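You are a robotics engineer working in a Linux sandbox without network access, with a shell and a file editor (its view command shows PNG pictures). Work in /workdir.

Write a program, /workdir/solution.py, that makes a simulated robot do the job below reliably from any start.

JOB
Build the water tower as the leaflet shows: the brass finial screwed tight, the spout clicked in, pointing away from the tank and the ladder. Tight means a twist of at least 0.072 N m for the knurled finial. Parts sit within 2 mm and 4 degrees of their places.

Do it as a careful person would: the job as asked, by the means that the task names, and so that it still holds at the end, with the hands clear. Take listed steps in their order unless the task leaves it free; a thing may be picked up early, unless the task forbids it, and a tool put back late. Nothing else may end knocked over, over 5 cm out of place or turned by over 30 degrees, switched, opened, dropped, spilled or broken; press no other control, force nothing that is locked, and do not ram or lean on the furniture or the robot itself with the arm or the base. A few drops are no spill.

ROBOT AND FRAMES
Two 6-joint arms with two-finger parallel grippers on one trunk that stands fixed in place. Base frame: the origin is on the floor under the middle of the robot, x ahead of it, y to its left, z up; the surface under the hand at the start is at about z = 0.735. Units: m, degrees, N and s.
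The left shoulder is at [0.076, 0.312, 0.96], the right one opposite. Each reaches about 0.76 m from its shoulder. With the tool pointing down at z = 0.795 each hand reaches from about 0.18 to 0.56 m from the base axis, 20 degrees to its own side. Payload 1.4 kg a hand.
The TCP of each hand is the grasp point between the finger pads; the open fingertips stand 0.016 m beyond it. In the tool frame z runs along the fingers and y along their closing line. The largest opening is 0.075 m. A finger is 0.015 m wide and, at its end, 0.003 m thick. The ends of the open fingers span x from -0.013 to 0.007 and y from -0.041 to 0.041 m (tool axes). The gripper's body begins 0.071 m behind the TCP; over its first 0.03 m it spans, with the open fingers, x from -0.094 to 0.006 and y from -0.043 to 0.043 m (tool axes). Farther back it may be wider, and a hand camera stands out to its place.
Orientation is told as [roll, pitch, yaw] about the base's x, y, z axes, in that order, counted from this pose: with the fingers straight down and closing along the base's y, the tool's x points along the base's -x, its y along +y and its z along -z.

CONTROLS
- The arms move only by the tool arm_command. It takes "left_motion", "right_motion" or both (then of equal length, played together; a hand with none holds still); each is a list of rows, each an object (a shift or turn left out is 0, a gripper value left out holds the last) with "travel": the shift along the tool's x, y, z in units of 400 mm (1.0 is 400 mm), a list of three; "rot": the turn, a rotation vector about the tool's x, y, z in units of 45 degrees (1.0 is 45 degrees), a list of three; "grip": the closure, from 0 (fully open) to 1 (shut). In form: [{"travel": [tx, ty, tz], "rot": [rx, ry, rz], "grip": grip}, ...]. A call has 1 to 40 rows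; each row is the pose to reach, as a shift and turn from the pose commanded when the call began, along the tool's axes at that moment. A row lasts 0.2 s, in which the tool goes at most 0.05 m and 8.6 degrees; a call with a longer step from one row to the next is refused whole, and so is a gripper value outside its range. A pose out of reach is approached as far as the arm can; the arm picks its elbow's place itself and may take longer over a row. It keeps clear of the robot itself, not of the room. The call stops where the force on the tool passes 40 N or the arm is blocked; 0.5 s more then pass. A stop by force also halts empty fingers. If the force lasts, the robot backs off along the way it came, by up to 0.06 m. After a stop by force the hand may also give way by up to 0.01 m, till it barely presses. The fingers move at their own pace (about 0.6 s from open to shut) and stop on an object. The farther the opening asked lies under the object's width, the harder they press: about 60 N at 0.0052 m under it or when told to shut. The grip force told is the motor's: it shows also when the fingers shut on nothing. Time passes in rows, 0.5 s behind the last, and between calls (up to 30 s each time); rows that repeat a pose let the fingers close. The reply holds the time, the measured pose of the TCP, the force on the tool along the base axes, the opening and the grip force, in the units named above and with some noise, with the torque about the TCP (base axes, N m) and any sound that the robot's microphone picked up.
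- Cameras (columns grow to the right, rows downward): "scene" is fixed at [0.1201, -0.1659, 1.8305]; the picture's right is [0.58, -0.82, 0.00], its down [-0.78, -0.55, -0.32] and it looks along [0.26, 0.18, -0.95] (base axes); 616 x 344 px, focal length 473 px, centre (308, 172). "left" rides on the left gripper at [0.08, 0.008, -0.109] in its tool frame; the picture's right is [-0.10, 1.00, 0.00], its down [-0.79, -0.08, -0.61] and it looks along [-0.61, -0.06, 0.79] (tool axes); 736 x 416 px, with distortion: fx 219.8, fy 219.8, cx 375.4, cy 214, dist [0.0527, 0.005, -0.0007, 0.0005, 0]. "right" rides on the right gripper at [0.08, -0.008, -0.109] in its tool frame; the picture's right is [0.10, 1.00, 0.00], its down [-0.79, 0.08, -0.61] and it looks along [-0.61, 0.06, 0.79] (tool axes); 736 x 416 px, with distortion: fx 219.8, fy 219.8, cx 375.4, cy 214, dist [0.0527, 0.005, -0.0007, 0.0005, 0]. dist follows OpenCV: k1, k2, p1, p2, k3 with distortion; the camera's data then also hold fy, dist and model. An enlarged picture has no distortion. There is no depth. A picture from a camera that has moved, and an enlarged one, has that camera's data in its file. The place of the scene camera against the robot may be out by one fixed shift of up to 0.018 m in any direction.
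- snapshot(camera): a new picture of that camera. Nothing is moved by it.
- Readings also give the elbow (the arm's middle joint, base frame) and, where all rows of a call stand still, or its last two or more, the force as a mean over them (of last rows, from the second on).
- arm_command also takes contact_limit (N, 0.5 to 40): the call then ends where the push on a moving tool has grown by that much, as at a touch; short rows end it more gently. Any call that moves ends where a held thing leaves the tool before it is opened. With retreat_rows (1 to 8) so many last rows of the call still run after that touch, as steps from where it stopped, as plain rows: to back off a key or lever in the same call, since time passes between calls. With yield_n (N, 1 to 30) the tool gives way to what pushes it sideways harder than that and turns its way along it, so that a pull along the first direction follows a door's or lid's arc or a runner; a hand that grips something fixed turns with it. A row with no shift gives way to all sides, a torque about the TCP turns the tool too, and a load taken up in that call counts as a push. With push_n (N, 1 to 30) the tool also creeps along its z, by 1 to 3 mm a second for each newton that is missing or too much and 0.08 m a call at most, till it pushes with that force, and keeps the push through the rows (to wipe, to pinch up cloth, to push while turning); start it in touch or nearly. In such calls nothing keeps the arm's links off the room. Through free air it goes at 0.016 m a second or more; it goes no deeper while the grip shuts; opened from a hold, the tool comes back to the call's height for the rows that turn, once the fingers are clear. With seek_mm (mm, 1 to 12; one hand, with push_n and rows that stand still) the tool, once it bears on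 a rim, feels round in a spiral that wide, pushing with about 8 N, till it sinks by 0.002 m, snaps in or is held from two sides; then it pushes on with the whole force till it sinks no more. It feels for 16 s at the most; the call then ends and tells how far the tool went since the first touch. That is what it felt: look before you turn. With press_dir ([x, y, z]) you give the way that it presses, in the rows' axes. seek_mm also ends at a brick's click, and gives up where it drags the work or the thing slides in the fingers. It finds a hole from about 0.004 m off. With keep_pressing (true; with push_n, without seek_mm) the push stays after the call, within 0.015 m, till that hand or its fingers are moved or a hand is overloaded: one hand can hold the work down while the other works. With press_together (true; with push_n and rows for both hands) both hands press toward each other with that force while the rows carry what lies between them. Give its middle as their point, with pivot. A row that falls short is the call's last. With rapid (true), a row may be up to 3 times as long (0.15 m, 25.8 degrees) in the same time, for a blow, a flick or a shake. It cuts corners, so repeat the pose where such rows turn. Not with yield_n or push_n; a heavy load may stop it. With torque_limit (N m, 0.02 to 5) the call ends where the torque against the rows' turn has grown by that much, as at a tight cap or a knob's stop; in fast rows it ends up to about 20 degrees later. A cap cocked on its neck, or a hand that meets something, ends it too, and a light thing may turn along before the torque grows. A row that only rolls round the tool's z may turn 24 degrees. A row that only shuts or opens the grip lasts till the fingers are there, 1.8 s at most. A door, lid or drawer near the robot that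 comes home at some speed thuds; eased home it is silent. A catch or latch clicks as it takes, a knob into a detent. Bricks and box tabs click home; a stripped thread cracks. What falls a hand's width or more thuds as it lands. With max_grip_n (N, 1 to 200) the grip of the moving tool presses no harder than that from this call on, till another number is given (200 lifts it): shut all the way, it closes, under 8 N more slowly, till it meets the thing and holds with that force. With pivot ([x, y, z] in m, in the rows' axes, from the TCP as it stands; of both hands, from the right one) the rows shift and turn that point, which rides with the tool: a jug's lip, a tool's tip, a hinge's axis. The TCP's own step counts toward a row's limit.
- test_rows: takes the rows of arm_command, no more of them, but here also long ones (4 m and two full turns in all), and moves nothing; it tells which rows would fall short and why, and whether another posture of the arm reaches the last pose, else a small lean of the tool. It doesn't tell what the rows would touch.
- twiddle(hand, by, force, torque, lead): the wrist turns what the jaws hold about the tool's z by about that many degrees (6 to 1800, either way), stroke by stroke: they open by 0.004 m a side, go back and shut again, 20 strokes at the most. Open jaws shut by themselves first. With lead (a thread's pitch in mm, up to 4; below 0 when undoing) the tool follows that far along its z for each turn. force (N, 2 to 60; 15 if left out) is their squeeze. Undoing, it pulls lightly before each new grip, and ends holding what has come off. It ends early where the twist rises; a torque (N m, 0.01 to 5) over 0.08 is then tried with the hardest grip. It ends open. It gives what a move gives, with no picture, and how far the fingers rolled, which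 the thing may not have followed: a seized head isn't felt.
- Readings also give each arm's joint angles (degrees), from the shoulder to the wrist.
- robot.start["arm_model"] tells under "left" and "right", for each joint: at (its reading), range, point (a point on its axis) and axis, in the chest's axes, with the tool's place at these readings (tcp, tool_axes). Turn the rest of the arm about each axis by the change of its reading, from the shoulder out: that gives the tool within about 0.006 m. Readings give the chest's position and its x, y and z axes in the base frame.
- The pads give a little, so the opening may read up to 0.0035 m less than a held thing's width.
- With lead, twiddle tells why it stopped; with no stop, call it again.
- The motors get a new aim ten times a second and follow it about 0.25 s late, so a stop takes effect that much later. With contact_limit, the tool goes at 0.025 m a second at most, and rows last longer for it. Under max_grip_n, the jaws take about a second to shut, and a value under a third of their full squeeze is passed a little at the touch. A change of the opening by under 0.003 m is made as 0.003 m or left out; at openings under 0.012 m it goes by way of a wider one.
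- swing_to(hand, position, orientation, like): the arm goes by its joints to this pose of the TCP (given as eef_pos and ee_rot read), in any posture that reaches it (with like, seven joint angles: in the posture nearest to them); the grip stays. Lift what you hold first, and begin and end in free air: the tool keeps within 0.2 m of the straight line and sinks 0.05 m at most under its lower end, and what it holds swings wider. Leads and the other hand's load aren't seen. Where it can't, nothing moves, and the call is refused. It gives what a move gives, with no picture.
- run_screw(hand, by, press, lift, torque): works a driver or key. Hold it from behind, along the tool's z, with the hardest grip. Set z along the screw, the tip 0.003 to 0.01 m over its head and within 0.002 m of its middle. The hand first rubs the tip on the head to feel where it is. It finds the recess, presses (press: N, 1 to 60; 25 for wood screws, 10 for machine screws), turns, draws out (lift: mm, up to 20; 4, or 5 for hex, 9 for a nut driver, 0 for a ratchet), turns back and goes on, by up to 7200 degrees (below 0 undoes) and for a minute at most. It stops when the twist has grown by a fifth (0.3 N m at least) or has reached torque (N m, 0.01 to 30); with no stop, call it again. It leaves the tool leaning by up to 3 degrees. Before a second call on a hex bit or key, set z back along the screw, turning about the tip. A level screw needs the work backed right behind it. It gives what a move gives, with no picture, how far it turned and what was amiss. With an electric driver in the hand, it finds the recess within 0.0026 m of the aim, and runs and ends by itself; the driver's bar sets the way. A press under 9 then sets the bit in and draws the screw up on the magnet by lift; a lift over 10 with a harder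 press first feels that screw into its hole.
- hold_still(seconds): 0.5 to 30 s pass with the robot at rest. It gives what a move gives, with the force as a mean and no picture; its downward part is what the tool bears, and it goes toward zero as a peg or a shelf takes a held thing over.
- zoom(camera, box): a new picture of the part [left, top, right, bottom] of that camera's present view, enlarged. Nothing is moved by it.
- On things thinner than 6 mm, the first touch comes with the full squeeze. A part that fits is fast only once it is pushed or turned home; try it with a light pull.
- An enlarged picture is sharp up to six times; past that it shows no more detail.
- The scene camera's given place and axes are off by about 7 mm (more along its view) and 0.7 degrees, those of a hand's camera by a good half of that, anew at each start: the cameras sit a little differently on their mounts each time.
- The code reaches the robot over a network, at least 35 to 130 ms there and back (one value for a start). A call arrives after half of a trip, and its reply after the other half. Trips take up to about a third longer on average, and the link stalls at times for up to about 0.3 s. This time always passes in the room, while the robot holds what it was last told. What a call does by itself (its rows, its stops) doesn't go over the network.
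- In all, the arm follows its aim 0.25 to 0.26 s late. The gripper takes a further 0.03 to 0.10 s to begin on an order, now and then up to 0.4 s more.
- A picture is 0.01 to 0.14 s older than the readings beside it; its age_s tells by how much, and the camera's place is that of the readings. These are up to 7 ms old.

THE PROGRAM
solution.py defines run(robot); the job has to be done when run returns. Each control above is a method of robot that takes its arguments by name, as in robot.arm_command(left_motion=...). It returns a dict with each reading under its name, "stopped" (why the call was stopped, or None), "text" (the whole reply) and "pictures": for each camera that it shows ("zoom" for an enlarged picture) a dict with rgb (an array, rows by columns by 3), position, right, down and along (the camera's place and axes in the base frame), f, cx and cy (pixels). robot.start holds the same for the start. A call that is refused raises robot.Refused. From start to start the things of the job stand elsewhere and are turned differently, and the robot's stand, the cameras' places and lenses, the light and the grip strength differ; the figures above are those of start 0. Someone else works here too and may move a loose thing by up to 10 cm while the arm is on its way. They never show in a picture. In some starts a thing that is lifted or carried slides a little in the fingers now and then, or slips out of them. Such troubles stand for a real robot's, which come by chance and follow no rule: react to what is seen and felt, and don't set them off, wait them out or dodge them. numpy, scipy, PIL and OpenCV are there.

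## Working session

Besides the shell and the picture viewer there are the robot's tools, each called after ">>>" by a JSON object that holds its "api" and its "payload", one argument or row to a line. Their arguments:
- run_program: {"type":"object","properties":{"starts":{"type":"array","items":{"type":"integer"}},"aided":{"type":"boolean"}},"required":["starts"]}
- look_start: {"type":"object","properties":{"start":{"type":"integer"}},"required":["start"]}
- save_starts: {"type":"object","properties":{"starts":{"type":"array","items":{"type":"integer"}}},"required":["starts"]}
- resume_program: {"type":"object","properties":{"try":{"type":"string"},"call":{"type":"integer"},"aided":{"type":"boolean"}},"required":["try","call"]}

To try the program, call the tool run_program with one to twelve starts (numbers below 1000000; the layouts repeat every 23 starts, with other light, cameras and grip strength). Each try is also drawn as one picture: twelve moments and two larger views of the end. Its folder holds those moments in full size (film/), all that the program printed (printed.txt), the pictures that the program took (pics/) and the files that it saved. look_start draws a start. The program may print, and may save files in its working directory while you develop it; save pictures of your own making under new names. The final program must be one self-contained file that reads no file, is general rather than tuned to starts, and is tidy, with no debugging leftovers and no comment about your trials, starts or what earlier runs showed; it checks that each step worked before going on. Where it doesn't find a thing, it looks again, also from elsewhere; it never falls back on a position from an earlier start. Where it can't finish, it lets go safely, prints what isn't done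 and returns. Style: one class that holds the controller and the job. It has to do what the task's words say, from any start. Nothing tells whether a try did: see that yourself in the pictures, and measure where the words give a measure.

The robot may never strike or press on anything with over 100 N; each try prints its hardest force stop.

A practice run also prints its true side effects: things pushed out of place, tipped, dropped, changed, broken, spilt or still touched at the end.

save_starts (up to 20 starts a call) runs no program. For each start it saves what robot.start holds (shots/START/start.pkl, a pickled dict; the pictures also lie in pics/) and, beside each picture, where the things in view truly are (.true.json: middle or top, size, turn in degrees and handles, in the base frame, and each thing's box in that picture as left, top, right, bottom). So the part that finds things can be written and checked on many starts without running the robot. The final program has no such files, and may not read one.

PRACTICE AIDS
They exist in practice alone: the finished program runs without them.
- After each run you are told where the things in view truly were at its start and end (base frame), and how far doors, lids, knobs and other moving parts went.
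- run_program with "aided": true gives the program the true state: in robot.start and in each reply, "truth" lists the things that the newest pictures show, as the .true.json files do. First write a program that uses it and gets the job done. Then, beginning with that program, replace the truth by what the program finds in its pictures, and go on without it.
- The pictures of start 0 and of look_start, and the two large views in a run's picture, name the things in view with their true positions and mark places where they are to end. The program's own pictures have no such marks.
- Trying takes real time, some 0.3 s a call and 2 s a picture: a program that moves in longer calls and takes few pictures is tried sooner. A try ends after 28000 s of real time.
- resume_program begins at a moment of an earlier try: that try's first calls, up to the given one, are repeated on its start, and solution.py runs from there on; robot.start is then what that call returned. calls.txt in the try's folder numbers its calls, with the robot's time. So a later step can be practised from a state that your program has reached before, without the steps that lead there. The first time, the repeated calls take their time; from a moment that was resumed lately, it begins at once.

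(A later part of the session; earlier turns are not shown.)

View /workdir/view/a.png

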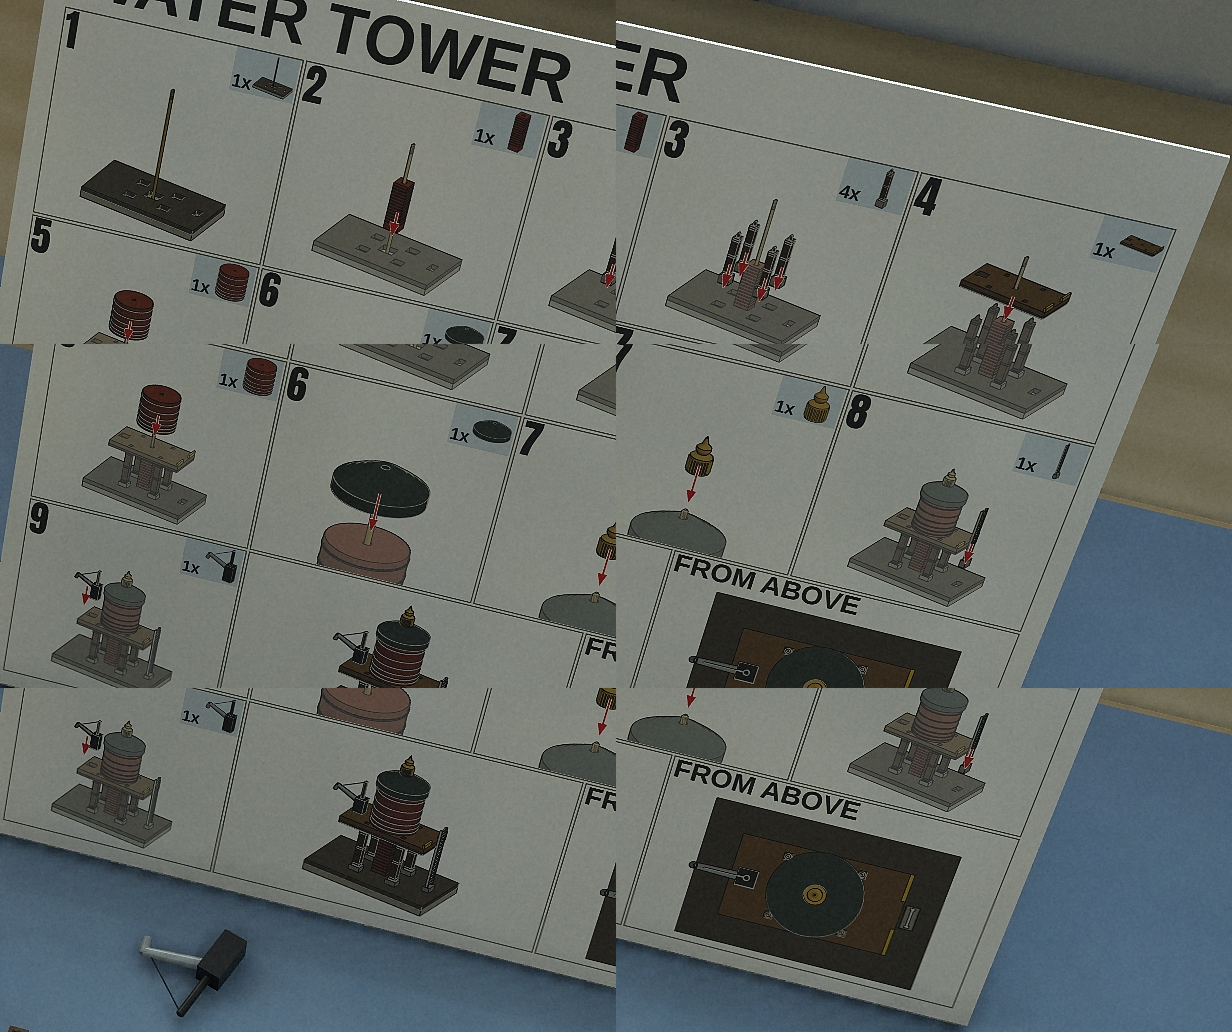

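```bash
cd /workdir; cat > solution.py <<'E'
import numpy as np, os, sys, time, pickle
from scipy.spatial.transform import Rotation as Rot
R0=np.diag([-1.,1.,-1.])
def rpy2R(e): return Rot.from_euler('xyz',e,degrees=True).as_matrix()@R0
def run(robot):
    print(os.getcwd(), os.listdir('.'), os.path.exists('/workdir/solution.py'), sys.version, os.cpu_count())
    st=dict(r=robot.start)
    cmd={h:(np.array(robot.start[h+'_eef_pos']),rpy2R(robot.start[h+'_ee_rot'])) for h in ('left','right')}
    def go(h,p,e,grip=0,hold=0):
        p0,Q0=cmd[h]; Q=rpy2R(e); p=np.array(p)
        d=Q0.T@(p-p0); w=Rot.from_matrix(Q0.T@Q).as_rotvec(degrees=True)
        n=int(max(1,np.ceil(np.linalg.norm(d)/0.04),np.ceil(np.linalg.norm(w)/8)))
        rows=[dict(travel=list(d*k/n/0.4),rot=list(w*k/n/45),grip=grip) for k in range(1,n+1)]
        rows+=rows[-1:]*hold
        t=time.time()
        r=robot.arm_command(**{h+'_motion':rows}); cmd[h]=(p,Q)
        print(h,p,e,'->',r[h+'_eef_pos'],r[h+'_ee_rot'],r[h+'_wrist_force'],r['stopped'],list(r['pictures']), round(time.time()-t,2), r['clock'])
        return r
    r=go('right',[0.42,-0.12,0.98],[0,0,0]); print(r['text'])
    r=robot.snapshot(camera='right'); print(r['text'])
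    r=robot.zoom(camera='right',box=[250,120,500,262]); print(r['text'])
    r=go('right',[0.44,-0.22,0.92],[0,0,45])
    r=robot.snapshot(camera='right')
    r=go('right',[0.44,-0.22,0.92],[0,0,45],hold=3)
    r=robot.hold_still(seconds=2); print(r['text'])
    for b in ([440,130,563,199],[440,165,563,234],[350,150,473,219],[215,115,338,184],[280,170,403,239],[410,190,533,259],[425,120,548,189]):
        r = robot.zoom(camera="scene", box=b)
E
```

```text
(no output)
```

>>> {"api": "run_program", "payload": {
  "starts": [2]
}}

```text
start 2: the program ran to its end; ended at 10 s after 14 calls; force stops 0; side effects: none; picture: runs/004_start2/film.png
truly, at the start (base frame, m): boarded pipe shaft middle [0.38, -0.02, 0.775], turned -45.0 degrees; timber leg middle [0.54, 0.17, 0.778], turned -90.0 degrees; timber leg middle [0.54, 0.125, 0.778], turned -90.0 degrees; timber leg middle [0.54, 0.08, 0.778], turned -90.0 degrees; timber leg middle [0.54, 0.035, 0.778], turned -90.0 degrees; plank deck middle [0.417, -0.286, 0.751], turned 88.0 degrees; stave tank middle [0.506, -0.426, 0.769], turned 150.0 degrees; conical roof middle [0.607, -0.4, 0.754], turned 136.0 degrees; ladder middle [0.46, 0.18, 0.79], turned -90.0 degrees; knurled finial middle [0.624, -0.314, 0.751], turned 103.0 degrees; filler spout middle [0.627, -0.017, 0.75], turned -109.0 degrees; blue lead middle [0.64, 0.422, 0.737]; green club t-shirt middle [0.484, -0.78, 0.765], its own corners (two of the hem, then the upper outer ends) [[0.406, -0.759, 0.737], [0.473, -0.809, 0.74], [0.471, -0.866, 0.736], [0.429, -0.691, 0.736]], the middle of its top edge [0.582, -0.805, 0.744], 18% lying open; blue plug middle [0.62, 0.575, 0.741], turned -180.0 degrees
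truly, at the end (base frame, m): boarded pipe shaft middle [0.38, -0.02, 0.775], turned -45.0 degrees; timber leg middle [0.54, 0.17, 0.778], turned -90.0 degrees; timber leg middle [0.54, 0.125, 0.778], turned -90.0 degrees; timber leg middle [0.54, 0.08, 0.778], turned -90.0 degrees; timber leg middle [0.54, 0.035, 0.778], turned -90.0 degrees; plank deck middle [0.417, -0.286, 0.751], turned 88.0 degrees; stave tank middle [0.506, -0.426, 0.769], turned 150.0 degrees; conical roof middle [0.607, -0.4, 0.754], turned 136.0 degrees; ladder middle [0.46, 0.18, 0.79], turned -90.0 degrees; knurled finial middle [0.624, -0.314, 0.751], turned 103.0 degrees; filler spout middle [0.627, -0.017, 0.75], turned -109.0 degrees; tower base middle [0.515, -0.12, 0.822], turned -90.0 degrees; blue project board middle [0.61, -0.12, 0.742], turned -90.0 degrees; water tower leaflet middle [0.767, -0.12, 0.877], turned -90.0 degrees; blue lead middle [0.64, 0.422, 0.737]; blue plug middle [0.62, 0.575, 0.741], turned -180.0 degrees
/workdir/runs/004_start2 ['.link', 'solution.py', 'printed.txt', 'pics'] True 3.13.15 (main, Aug  5 2026, 12:25:43) [GCC 15.3.0] 2
right [ 0.42 -0.12  0.98] [0, 0, 0] -> [0.4137, -0.1294, 0.979] [0.4, -0.5, -0.1] [-6.3, -2.4, -2.2] None [] 2.1 2.6
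clock: 2.6
left_eef_pos: [0.2702, 0.4481, 0.9552]
left_ee_rot: [0.2, 0.5, -0.4]
left_wrist_force: [0.5, 0.0, 0.7]
left_wrist_torque: [0.01, -0.02, -0.01]
left_gripper_width: 0.0749
left_grip_force: 0.1
left_joint angles: [-29.9, 5.4, 0.0, 104.7, 70.3, 90.5, -30.3]
left_elbow: [0.099, 0.3221, 1.2232]
right_eef_pos: [0.4137, -0.1294, 0.979]
right_ee_rot: [0.4, -0.5, -0.1]
right_wrist_force: [-6.3, -2.4, -2.2]
right_wrist_torque: [0.04, -0.04, 0.05]
right_gripper_width: 0.0749
right_grip_force: 0.2
right_joint angles: [23.1, 38.2, 0.0, 53.6, 87.5, 89.8, 23.2]
right_elbow: [0.229, -0.228, 1.167]
right hand out of reach, approached as far as the arm can: row 10 (row 10: joint 4 at its end (1 is at the shoulder); short by 0.011 m and 0.0 degrees)
right joints allow a turn about the tool's z of: [90.0, -140.0]
chest position: [-0.0, 0.0001, 0.9602]
chest axes: [[1.0, 0.0001, 0.0], [-0.0001, 1.0, 0.0], [0.0, 0.0, 1.0]]
taken
2.95 times; it has an f, cx and cy of its own
right [ 0.44 -0.22  0.92] [0, 0, 45] -> [0.4338, -0.2286, 0.917] [-0.2, -0.2, 44.7] [4.2, 1.5, -0.3] None [] 1.54 4.8
right [ 0.44 -0.22  0.92] [0, 0, 45] -> [0.4338, -0.2287, 0.9168] [-0.2, -0.2, 44.7] [1.6, 0.4, 0.0] None [] 1.11 6.3
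clock: 8.9
left_eef_pos: [0.2703, 0.448, 0.9552]
left_ee_rot: [0.2, 0.5, -0.4]
left_wrist_force: [-0.4, -0.5, -0.5]
left_mean force: [-0.01, 0.15, 0.15]
left_wrist_torque: [-0.01, -0.03, -0.01]
left_gripper_width: 0.0749
left_grip_force: 0.0
left_joint angles: [-29.9, 5.4, 0.0, 104.7, 70.3, 90.5, -30.3]
left_elbow: [0.099, 0.3221, 1.2232]
right_eef_pos: [0.4338, -0.2286, 0.9169]
right_ee_rot: [-0.2, -0.2, 44.7]
right_wrist_force: [0.7, 0.2, 0.1]
right_mean force: [1.04, 0.26, -0.58]
right_wrist_torque: [0.02, -0.03, -0.02]
right_gripper_width: 0.0749
right_grip_force: 0.0
right_joint angles: [14.2, 33.5, 0.0, 75.5, 70.8, 90.1, -30.5]
right_elbow: [0.22, -0.259, 1.1802]
chest position: [-0.0, 0.0001, 0.9602]
chest axes: [[1.0, 0.0, 0.0], [0.0, 1.0, 0.0], [0.0, 0.0, 1.0]]
```

```bash
cd /workdir; cat > mont.py <<'E'
import cv2, glob, numpy as np, sys
def mont(fs,cols=2,out='/workdir/view/a.png',scale=1.0,gamma=1.0):
    ims=[cv2.imread(f) if isinstance(f,str) else f for f in fs]
    if scale!=1: ims=[cv2.resize(i,None,fx=scale,fy=scale,interpolation=cv2.INTER_AREA if scale<1 else cv2.INTER_CUBIC) for i in ims]
    H=max(i.shape[0] for i in ims);W=max(i.shape[1] for i in ims)
    ims=[cv2.copyMakeBorder(i,0,H-i.shape[0],0,W-i.shape[1],0) for i in ims]
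    for i,f in zip(ims,fs):
        if isinstance(f,str): cv2.putText(i,f.split('/')[-1][:-4],(3,14),0,0.5,(0,255,255),1)
    while len(ims)%cols: ims.append(ims[0]*0)
    im=np.vstack([np.hstack(ims[k:k+cols]) for k in range(0,len(ims),cols)])
    if gamma!=1: im=(255*(im/255.)**gamma).astype(np.uint8)
    cv2.imwrite(out,im)
if __name__=='__main__':
    a=sys.argv[1:]; kw={}
    while a and '=' in a[0]:
        k,v=a.pop(0).split('='); kw[k]=v if k=='out' else eval(v)
    mont(a,**kw)
E
ls runs/004_start2/pics/*.png; python3 mont.py gamma=0.7 $(ls runs/004_start2/pics/*.png | tail -n +4)
```

```text
runs/004_start2/pics/000_left.png
runs/004_start2/pics/000_right.png
runs/004_start2/pics/000_scene.png
runs/004_start2/pics/002_right.png
runs/004_start2/pics/003_zoom.png
runs/004_start2/pics/005_right.png
runs/004_start2/pics/009_zoom.png
runs/004_start2/pics/010_zoom.png
runs/004_start2/pics/011_zoom.png
runs/004_start2/pics/012_zoom.png
runs/004_start2/pics/013_zoom.png
runs/004_start2/pics/014_zoom.png
runs/004_start2/pics/015_zoom.png
```

View /workdir/view/a.png

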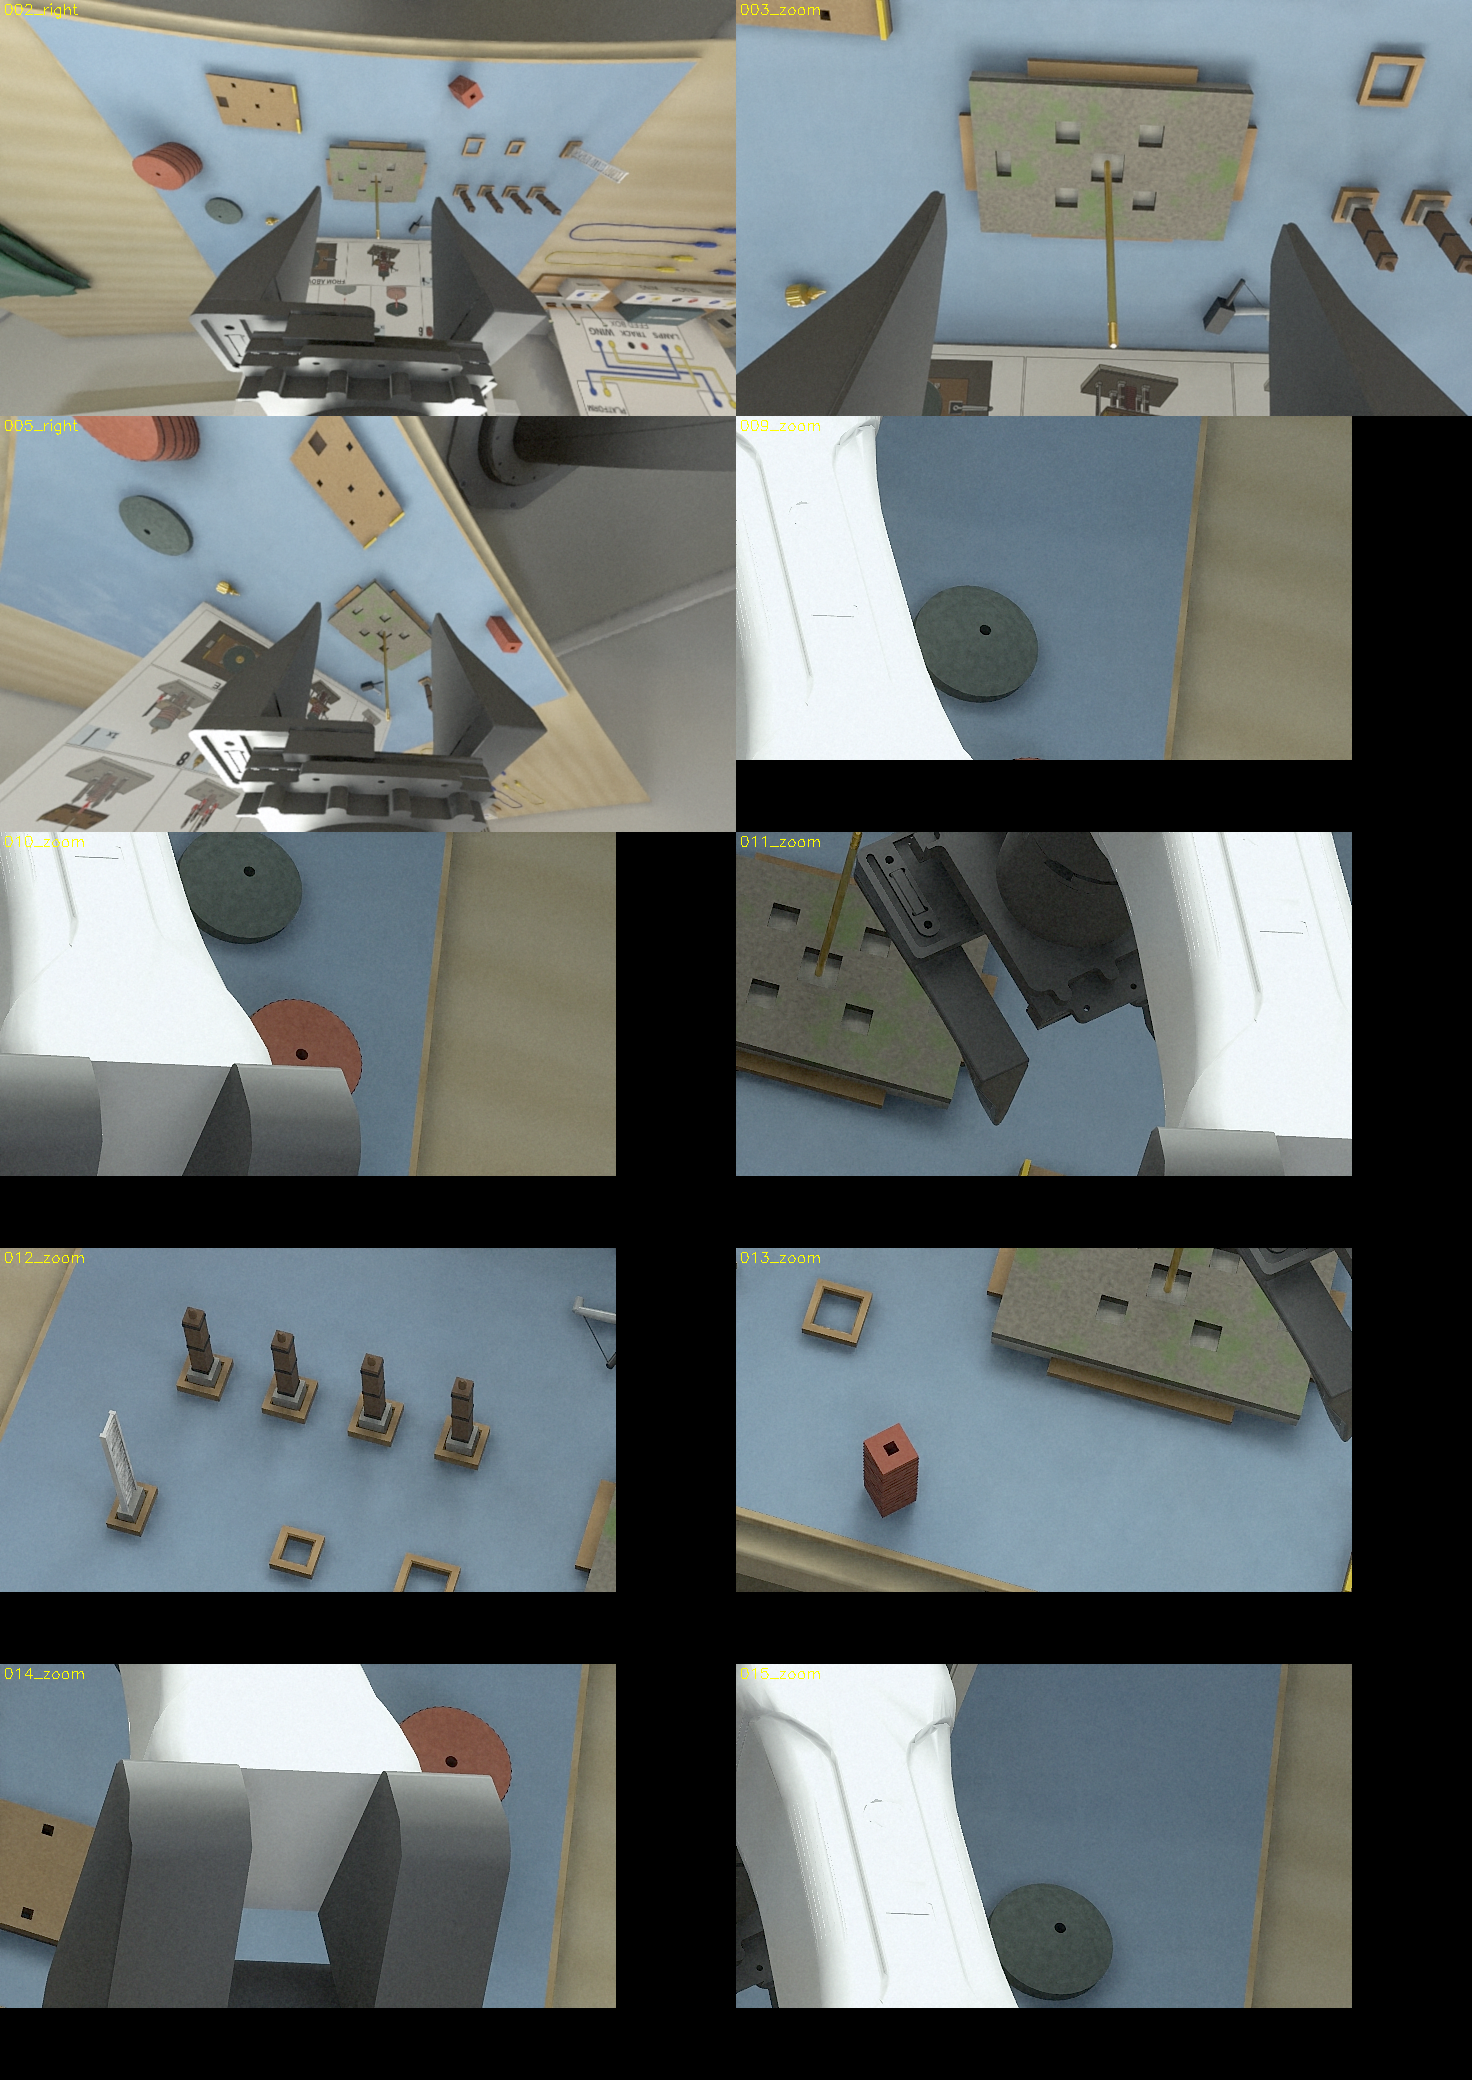

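```bash
cd /workdir; cat > lib0.py <<'E'
import numpy as np, time, pickle, cv2
from scipy.spatial.transform import Rotation as Rot
R0=np.diag([-1.,1.,-1.])
def rpy2R(e): return Rot.from_euler('xyz',e,degrees=True).as_matrix()@R0
def T_(R,p):
    T=np.eye(4);T[:3,:3]=R;T[:3,3]=p;return T
def rv(w):
    return cv2.Rodrigues(np.asarray(w,float))[0]
def lg(R): return cv2.Rodrigues(np.ascontiguousarray(R))[0].ravel()
def ori(az,tilt,roll=0):
    "tool leaning so that the fingers point toward azimuth az"
    return rv([0,0,np.radians(az)])@rv([0,-np.radians(tilt),0])@R0@rv([0,0,np.radians(roll)])
J=[0,1,3,4,5,6]
class Kin:
    def __init__(s,m,chest=(0,0,0.96)):
        s.at=np.radians(np.array(m['at'])[J]); s.lim=np.radians(np.array(m['range'])[J])
        s.pt=np.array(m['point'])[J]+chest; s.ax=np.array(m['axis'])[J]; s.ax/=np.linalg.norm(s.ax,axis=1)[:,None]
        U,_,V=np.linalg.svd(np.array(m['tool_axes']).T)
        s.T0=T_(U@V,np.array(m['tcp'])+chest)
    def fk(s,q,full=False):
        T=np.eye(4);P=[];A=[]
        for i in range(6):
            P.append(T[:3,:3]@s.pt[i]+T[:3,3]);A.append(T[:3,:3]@s.ax[i])
            R=rv(s.ax[i]*(q[i]-s.at[i])); T=T@T_(R,s.pt[i]-R@s.pt[i])
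        T=T@s.T0
        return (T,np.array(P),np.array(A)) if full else T
    def ik(s,T,q=None,it=60):
        q=(s.at if q is None else q).copy()
        for _ in range(it):
            C,P,A=s.fk(q,True)
            e=np.r_[T[:3,3]-C[:3,3],0.2*lg(T[:3,:3]@C[:3,:3].T)]
            if np.linalg.norm(e)<1e-5: break
            Jm=np.vstack([np.cross(A,C[:3,3]-P).T,0.2*A.T])
            dq=np.linalg.solve(Jm.T@Jm+1e-5*np.eye(6),Jm.T@e)
            dq*=min(1,0.4/np.abs(dq).max())
            q=np.clip(q+dq,s.lim[:,0],s.lim[:,1])
        return q,np.linalg.norm(e)
class Bot:
    def __init__(s,robot):
        s.robot=robot; s.r=robot.start; s.log=[]
        s.cmd={h:s.pose(h) for h in('left','right')}
        s.grip={h:0 for h in s.cmd}
        s.kin={h:Kin(robot.start['arm_model'][h]) for h in s.cmd}
        s.camT={h:np.linalg.inv(s.pose(h))@camT(robot.start['pictures'][h]) for h in s.cmd}
    def pose(s,h,r=None):
        r=r or s.r
        return T_(rpy2R(r[h+'_ee_rot']),r[h+'_eef_pos'])
    def go(s,h,T,grip=None,hold=0,step=0.04,rstep=8,quiet=False,**kw):
        C=s.cmd[h]
        if grip is not None: s.grip[h]=grip
        d=C[:3,:3].T@(T[:3,3]-C[:3,3]); w=np.degrees(lg(C[:3,:3].T@T[:3,:3]))
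        n=int(max(1,np.ceil(np.linalg.norm(d)/step),np.ceil(np.linalg.norm(w)/rstep)))
        rows=[dict(travel=list(d*k/n/0.4),rot=list(w*k/n/45),grip=s.grip[h]) for k in range(1,n+1)]
        rows+=rows[-1:]*hold
        r=s.r=s.robot.arm_command(**{h+'_motion':rows},**kw); s.cmd[h]=T.copy()
        if 'out of reach' in r['text'] or r['stopped']:
            print('!!',r['stopped'],[l for l in r['text'].split('\n') if 'reach' in l]); s.cmd[h]=s.pose(h)
        return r
    def shot(s,h,tag='',box=None,**extra):
        r=s.robot.snapshot(camera=h) if box is None else s.robot.zoom(camera=h,box=[float(b) for b in box])
        p=r['pictures'][h if box is None else 'zoom']
        s.log.append(dict(h=h,tag=tag,pic=p,r={k:v for k,v in s.r.items() if k!='pictures'},truth=r.get('truth'),cmd={k:v.copy() for k,v in s.cmd.items()},**extra))
        return p
    def zoom_at(s,h,P,z,tag=''):
        C=s.pose(h)@s.camT[h]; x=C[:3,:3].T@(np.array(P)-C[:3,3]); u=x[:2]/x[2]; r2=u@u
        u=u*(1+0.0527*r2+0.005*r2*r2)*219.8+[375.4,214]
        hw=np.array([736,416])/z/2; u=np.clip(u,hw,[736,416]-hw)
        return s.shot(h,tag,np.r_[u-hw,u+hw])
    def save(s): pickle.dump(dict(log=s.log,start={k:v for k,v in s.robot.start.items()}),open('log.pkl','wb'))
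def camT(p):
    U,_,V=np.linalg.svd(np.c_[p['right'],p['down'],p['along']]); return T_(U@V,p['position'])
E
cat > solution.py <<'E'
import sys; sys.path.insert(0,'/workdir')
from lib0 import *
def run(robot):
    b=Bot(robot)
    def view(h,P,az,tilt,off,zs,tag):
        R=ori(az,tilt); T=T_(R,np.array(P)+rv([0,0,np.radians(az)])@np.array(off))
        q,e=b.kin[h].ik(T)
        if e>1e-3: print('unreach',tag,az,tilt,e); return
        b.go(h,T,hold=1); b.shot(h,tag)
        for z in zs: b.zoom_at(h,P,z,tag)
    B=(0.415,-0.12,0.756)
    view('right',B,0,0,(0.03,0,0.18),[2.5],'base')
    view('right',B,0,20,(-0.05,0,0.13),[2.2],'base')
    view('right',B,60,20,(-0.05,0,0.13),[2.2],'base')
    view('right',(0.415,-0.12,0.89),30,30,(-0.04,0,0.01),[5],'rod')
    D=(0.339,-0.325,0.751)
    b.go('right',T_(ori(0,0),(0.35,-0.3,0.92)))
    view('right',D,0,0,(0.05,0,0.10),[2.2],'deck')
    view('right',D,70,10,(0.0,0,0.09),[2.2],'deck')
    view('right',D,0,25,(-0.02,0,0.06),[1.8],'deck')
    F=(0.255,-0.334,0.751)
    view('right',F,12,0,(0.03,0,0.06),[5],'finial')
    view('right',F,-78,0,(0.03,0,0.06),[5],'finial')
    view('right',F,0,25,(0.0,0,0.05),[5],'finial')
    b.go('right',T_(ori(0,0),(0.35,-0.3,0.9)))
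    view('right',(0.422,-0.277,0.769),0,20,(-0.02,0,0.07),[2.5],'tank')
    view('right',(0.476,-0.421,0.754),-20,30,(-0.02,0,0.05),[2.5],'roof')
    b.go('right',T_(ori(0,0),(0.3,-0.35,0.92)))
    b.go('left',T_(ori(0,0),(0.3,0.2,0.93)))
    S=(0.247,0.075,0.75)
    view('left',S,-61,0,(0.05,0,0.07),[3.5],'spout')
    view('left',S,-10,10,(0.0,0,0.05),[3.5],'spout')
    view('left',S,-110,10,(0.0,0,0.05),[3.5],'spout')
    b.go('left',T_(ori(0,0),(0.3,0.15,0.93)))
    view('left',(0.36,0.18,0.79),0,30,(-0.03,0,0.06),[1.8],'ladder')
    view('left',(0.36,0.18,0.79),-70,30,(-0.03,0,0.06),[1.8],'ladder')
    b.go('left',T_(ori(0,0),(0.3,0.1,0.93)))
    view('left',(0.44,0.08,0.778),0,30,(-0.03,0,0.05),[2.2],'leg')
    b.go('left',T_(ori(0,0),(0.4,0.1,0.93)))
    view('left',(0.502,0.147,0.775),-24,15,(0.0,0,0.1),[3.5],'shaft')
    for bx in ([120,20,243,89],):
        b.shot('scene','scene')
    b.save()
E
```

```text
(no output)
```

>>> {"api": "run_program", "payload": {
  "starts": [0],
  "aided": true
}}

```text
start 0: the program ran to its end; ended at 55 s after 65 calls; force stops 0; side effects: none; picture: runs/005_start0/film.png
truly, at the start (base frame, m): boarded pipe shaft middle [0.502, 0.147, 0.775], turned -24.0 degrees; timber leg middle [0.44, 0.17, 0.778], turned -90.0 degrees; timber leg middle [0.44, 0.125, 0.778], turned -90.0 degrees; timber leg middle [0.44, 0.08, 0.778], turned -90.0 degrees; timber leg middle [0.44, 0.035, 0.778], turned -90.0 degrees; plank deck middle [0.339, -0.325, 0.751], turned 97.0 degrees; stave tank middle [0.422, -0.277, 0.769], turned -109.0 degrees; conical roof middle [0.476, -0.421, 0.754], turned 127.0 degrees; ladder middle [0.36, 0.18, 0.79], turned -90.0 degrees; knurled finial middle [0.255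, -0.334, 0.751], turned 12.0 degrees; filler spout middle [0.247, 0.075, 0.75], turned -61.0 degrees; tower base middle [0.415, -0.12, 0.822], turned -90.0 degrees; blue project board middle [0.51, -0.12, 0.742], turned -90.0 degrees; blue plug middle [0.52, 0.574, 0.741], turned 180.0 degrees; blue lead middle [0.54, 0.421, 0.737]; water tower leaflet middle [0.667, -0.12, 0.877], turned -90.0 degrees
truly, at the end (base frame, m): boarded pipe shaft middle [0.502, 0.147, 0.775], turned -24.0 degrees; timber leg middle [0.44, 0.17, 0.778], turned -90.0 degrees; timber leg middle [0.44, 0.125, 0.778], turned -90.0 degrees; timber leg middle [0.44, 0.08, 0.778], turned -90.0 degrees; timber leg middle [0.44, 0.035, 0.778], turned -90.0 degrees; plank deck middle [0.339, -0.325, 0.751], turned 97.0 degrees; stave tank middle [0.431, -0.33, 0.769], turned -107.0 degrees; conical roof middle [0.476, -0.421, 0.754], turned 127.0 degrees; ladder middle [0.36, 0.18, 0.79], turned -90.0 degrees; knurled finial middle [0.255, -0.334, 0.751], turned 12.0 degrees; filler spout middle [0.247, 0.075, 0.75], turned -61.0 degrees; blue lead middle [0.54, 0.421, 0.737]; blue project board middle [0.51, -0.12, 0.742], turned -90.0 degrees; tower base middle [0.415, -0.12, 0.822], turned -90.0 degrees; yellow lead middle [0.625, 0.421, 0.737]; water tower leaflet middle [0.667, -0.12, 0.877], turned -90.0 degrees
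```

```bash
cd /workdir; cat runs/005_start0/printed.txt; fs=($(ls runs/005_start0/pics/*zoom.png)); echo ${#fs[@]}; python3 mont.py gamma=0.8 ${fs[@]:0:8}; python3 mont.py gamma=0.7 out=view/b.png ${fs[@]:8:12}
```

```text
19
```

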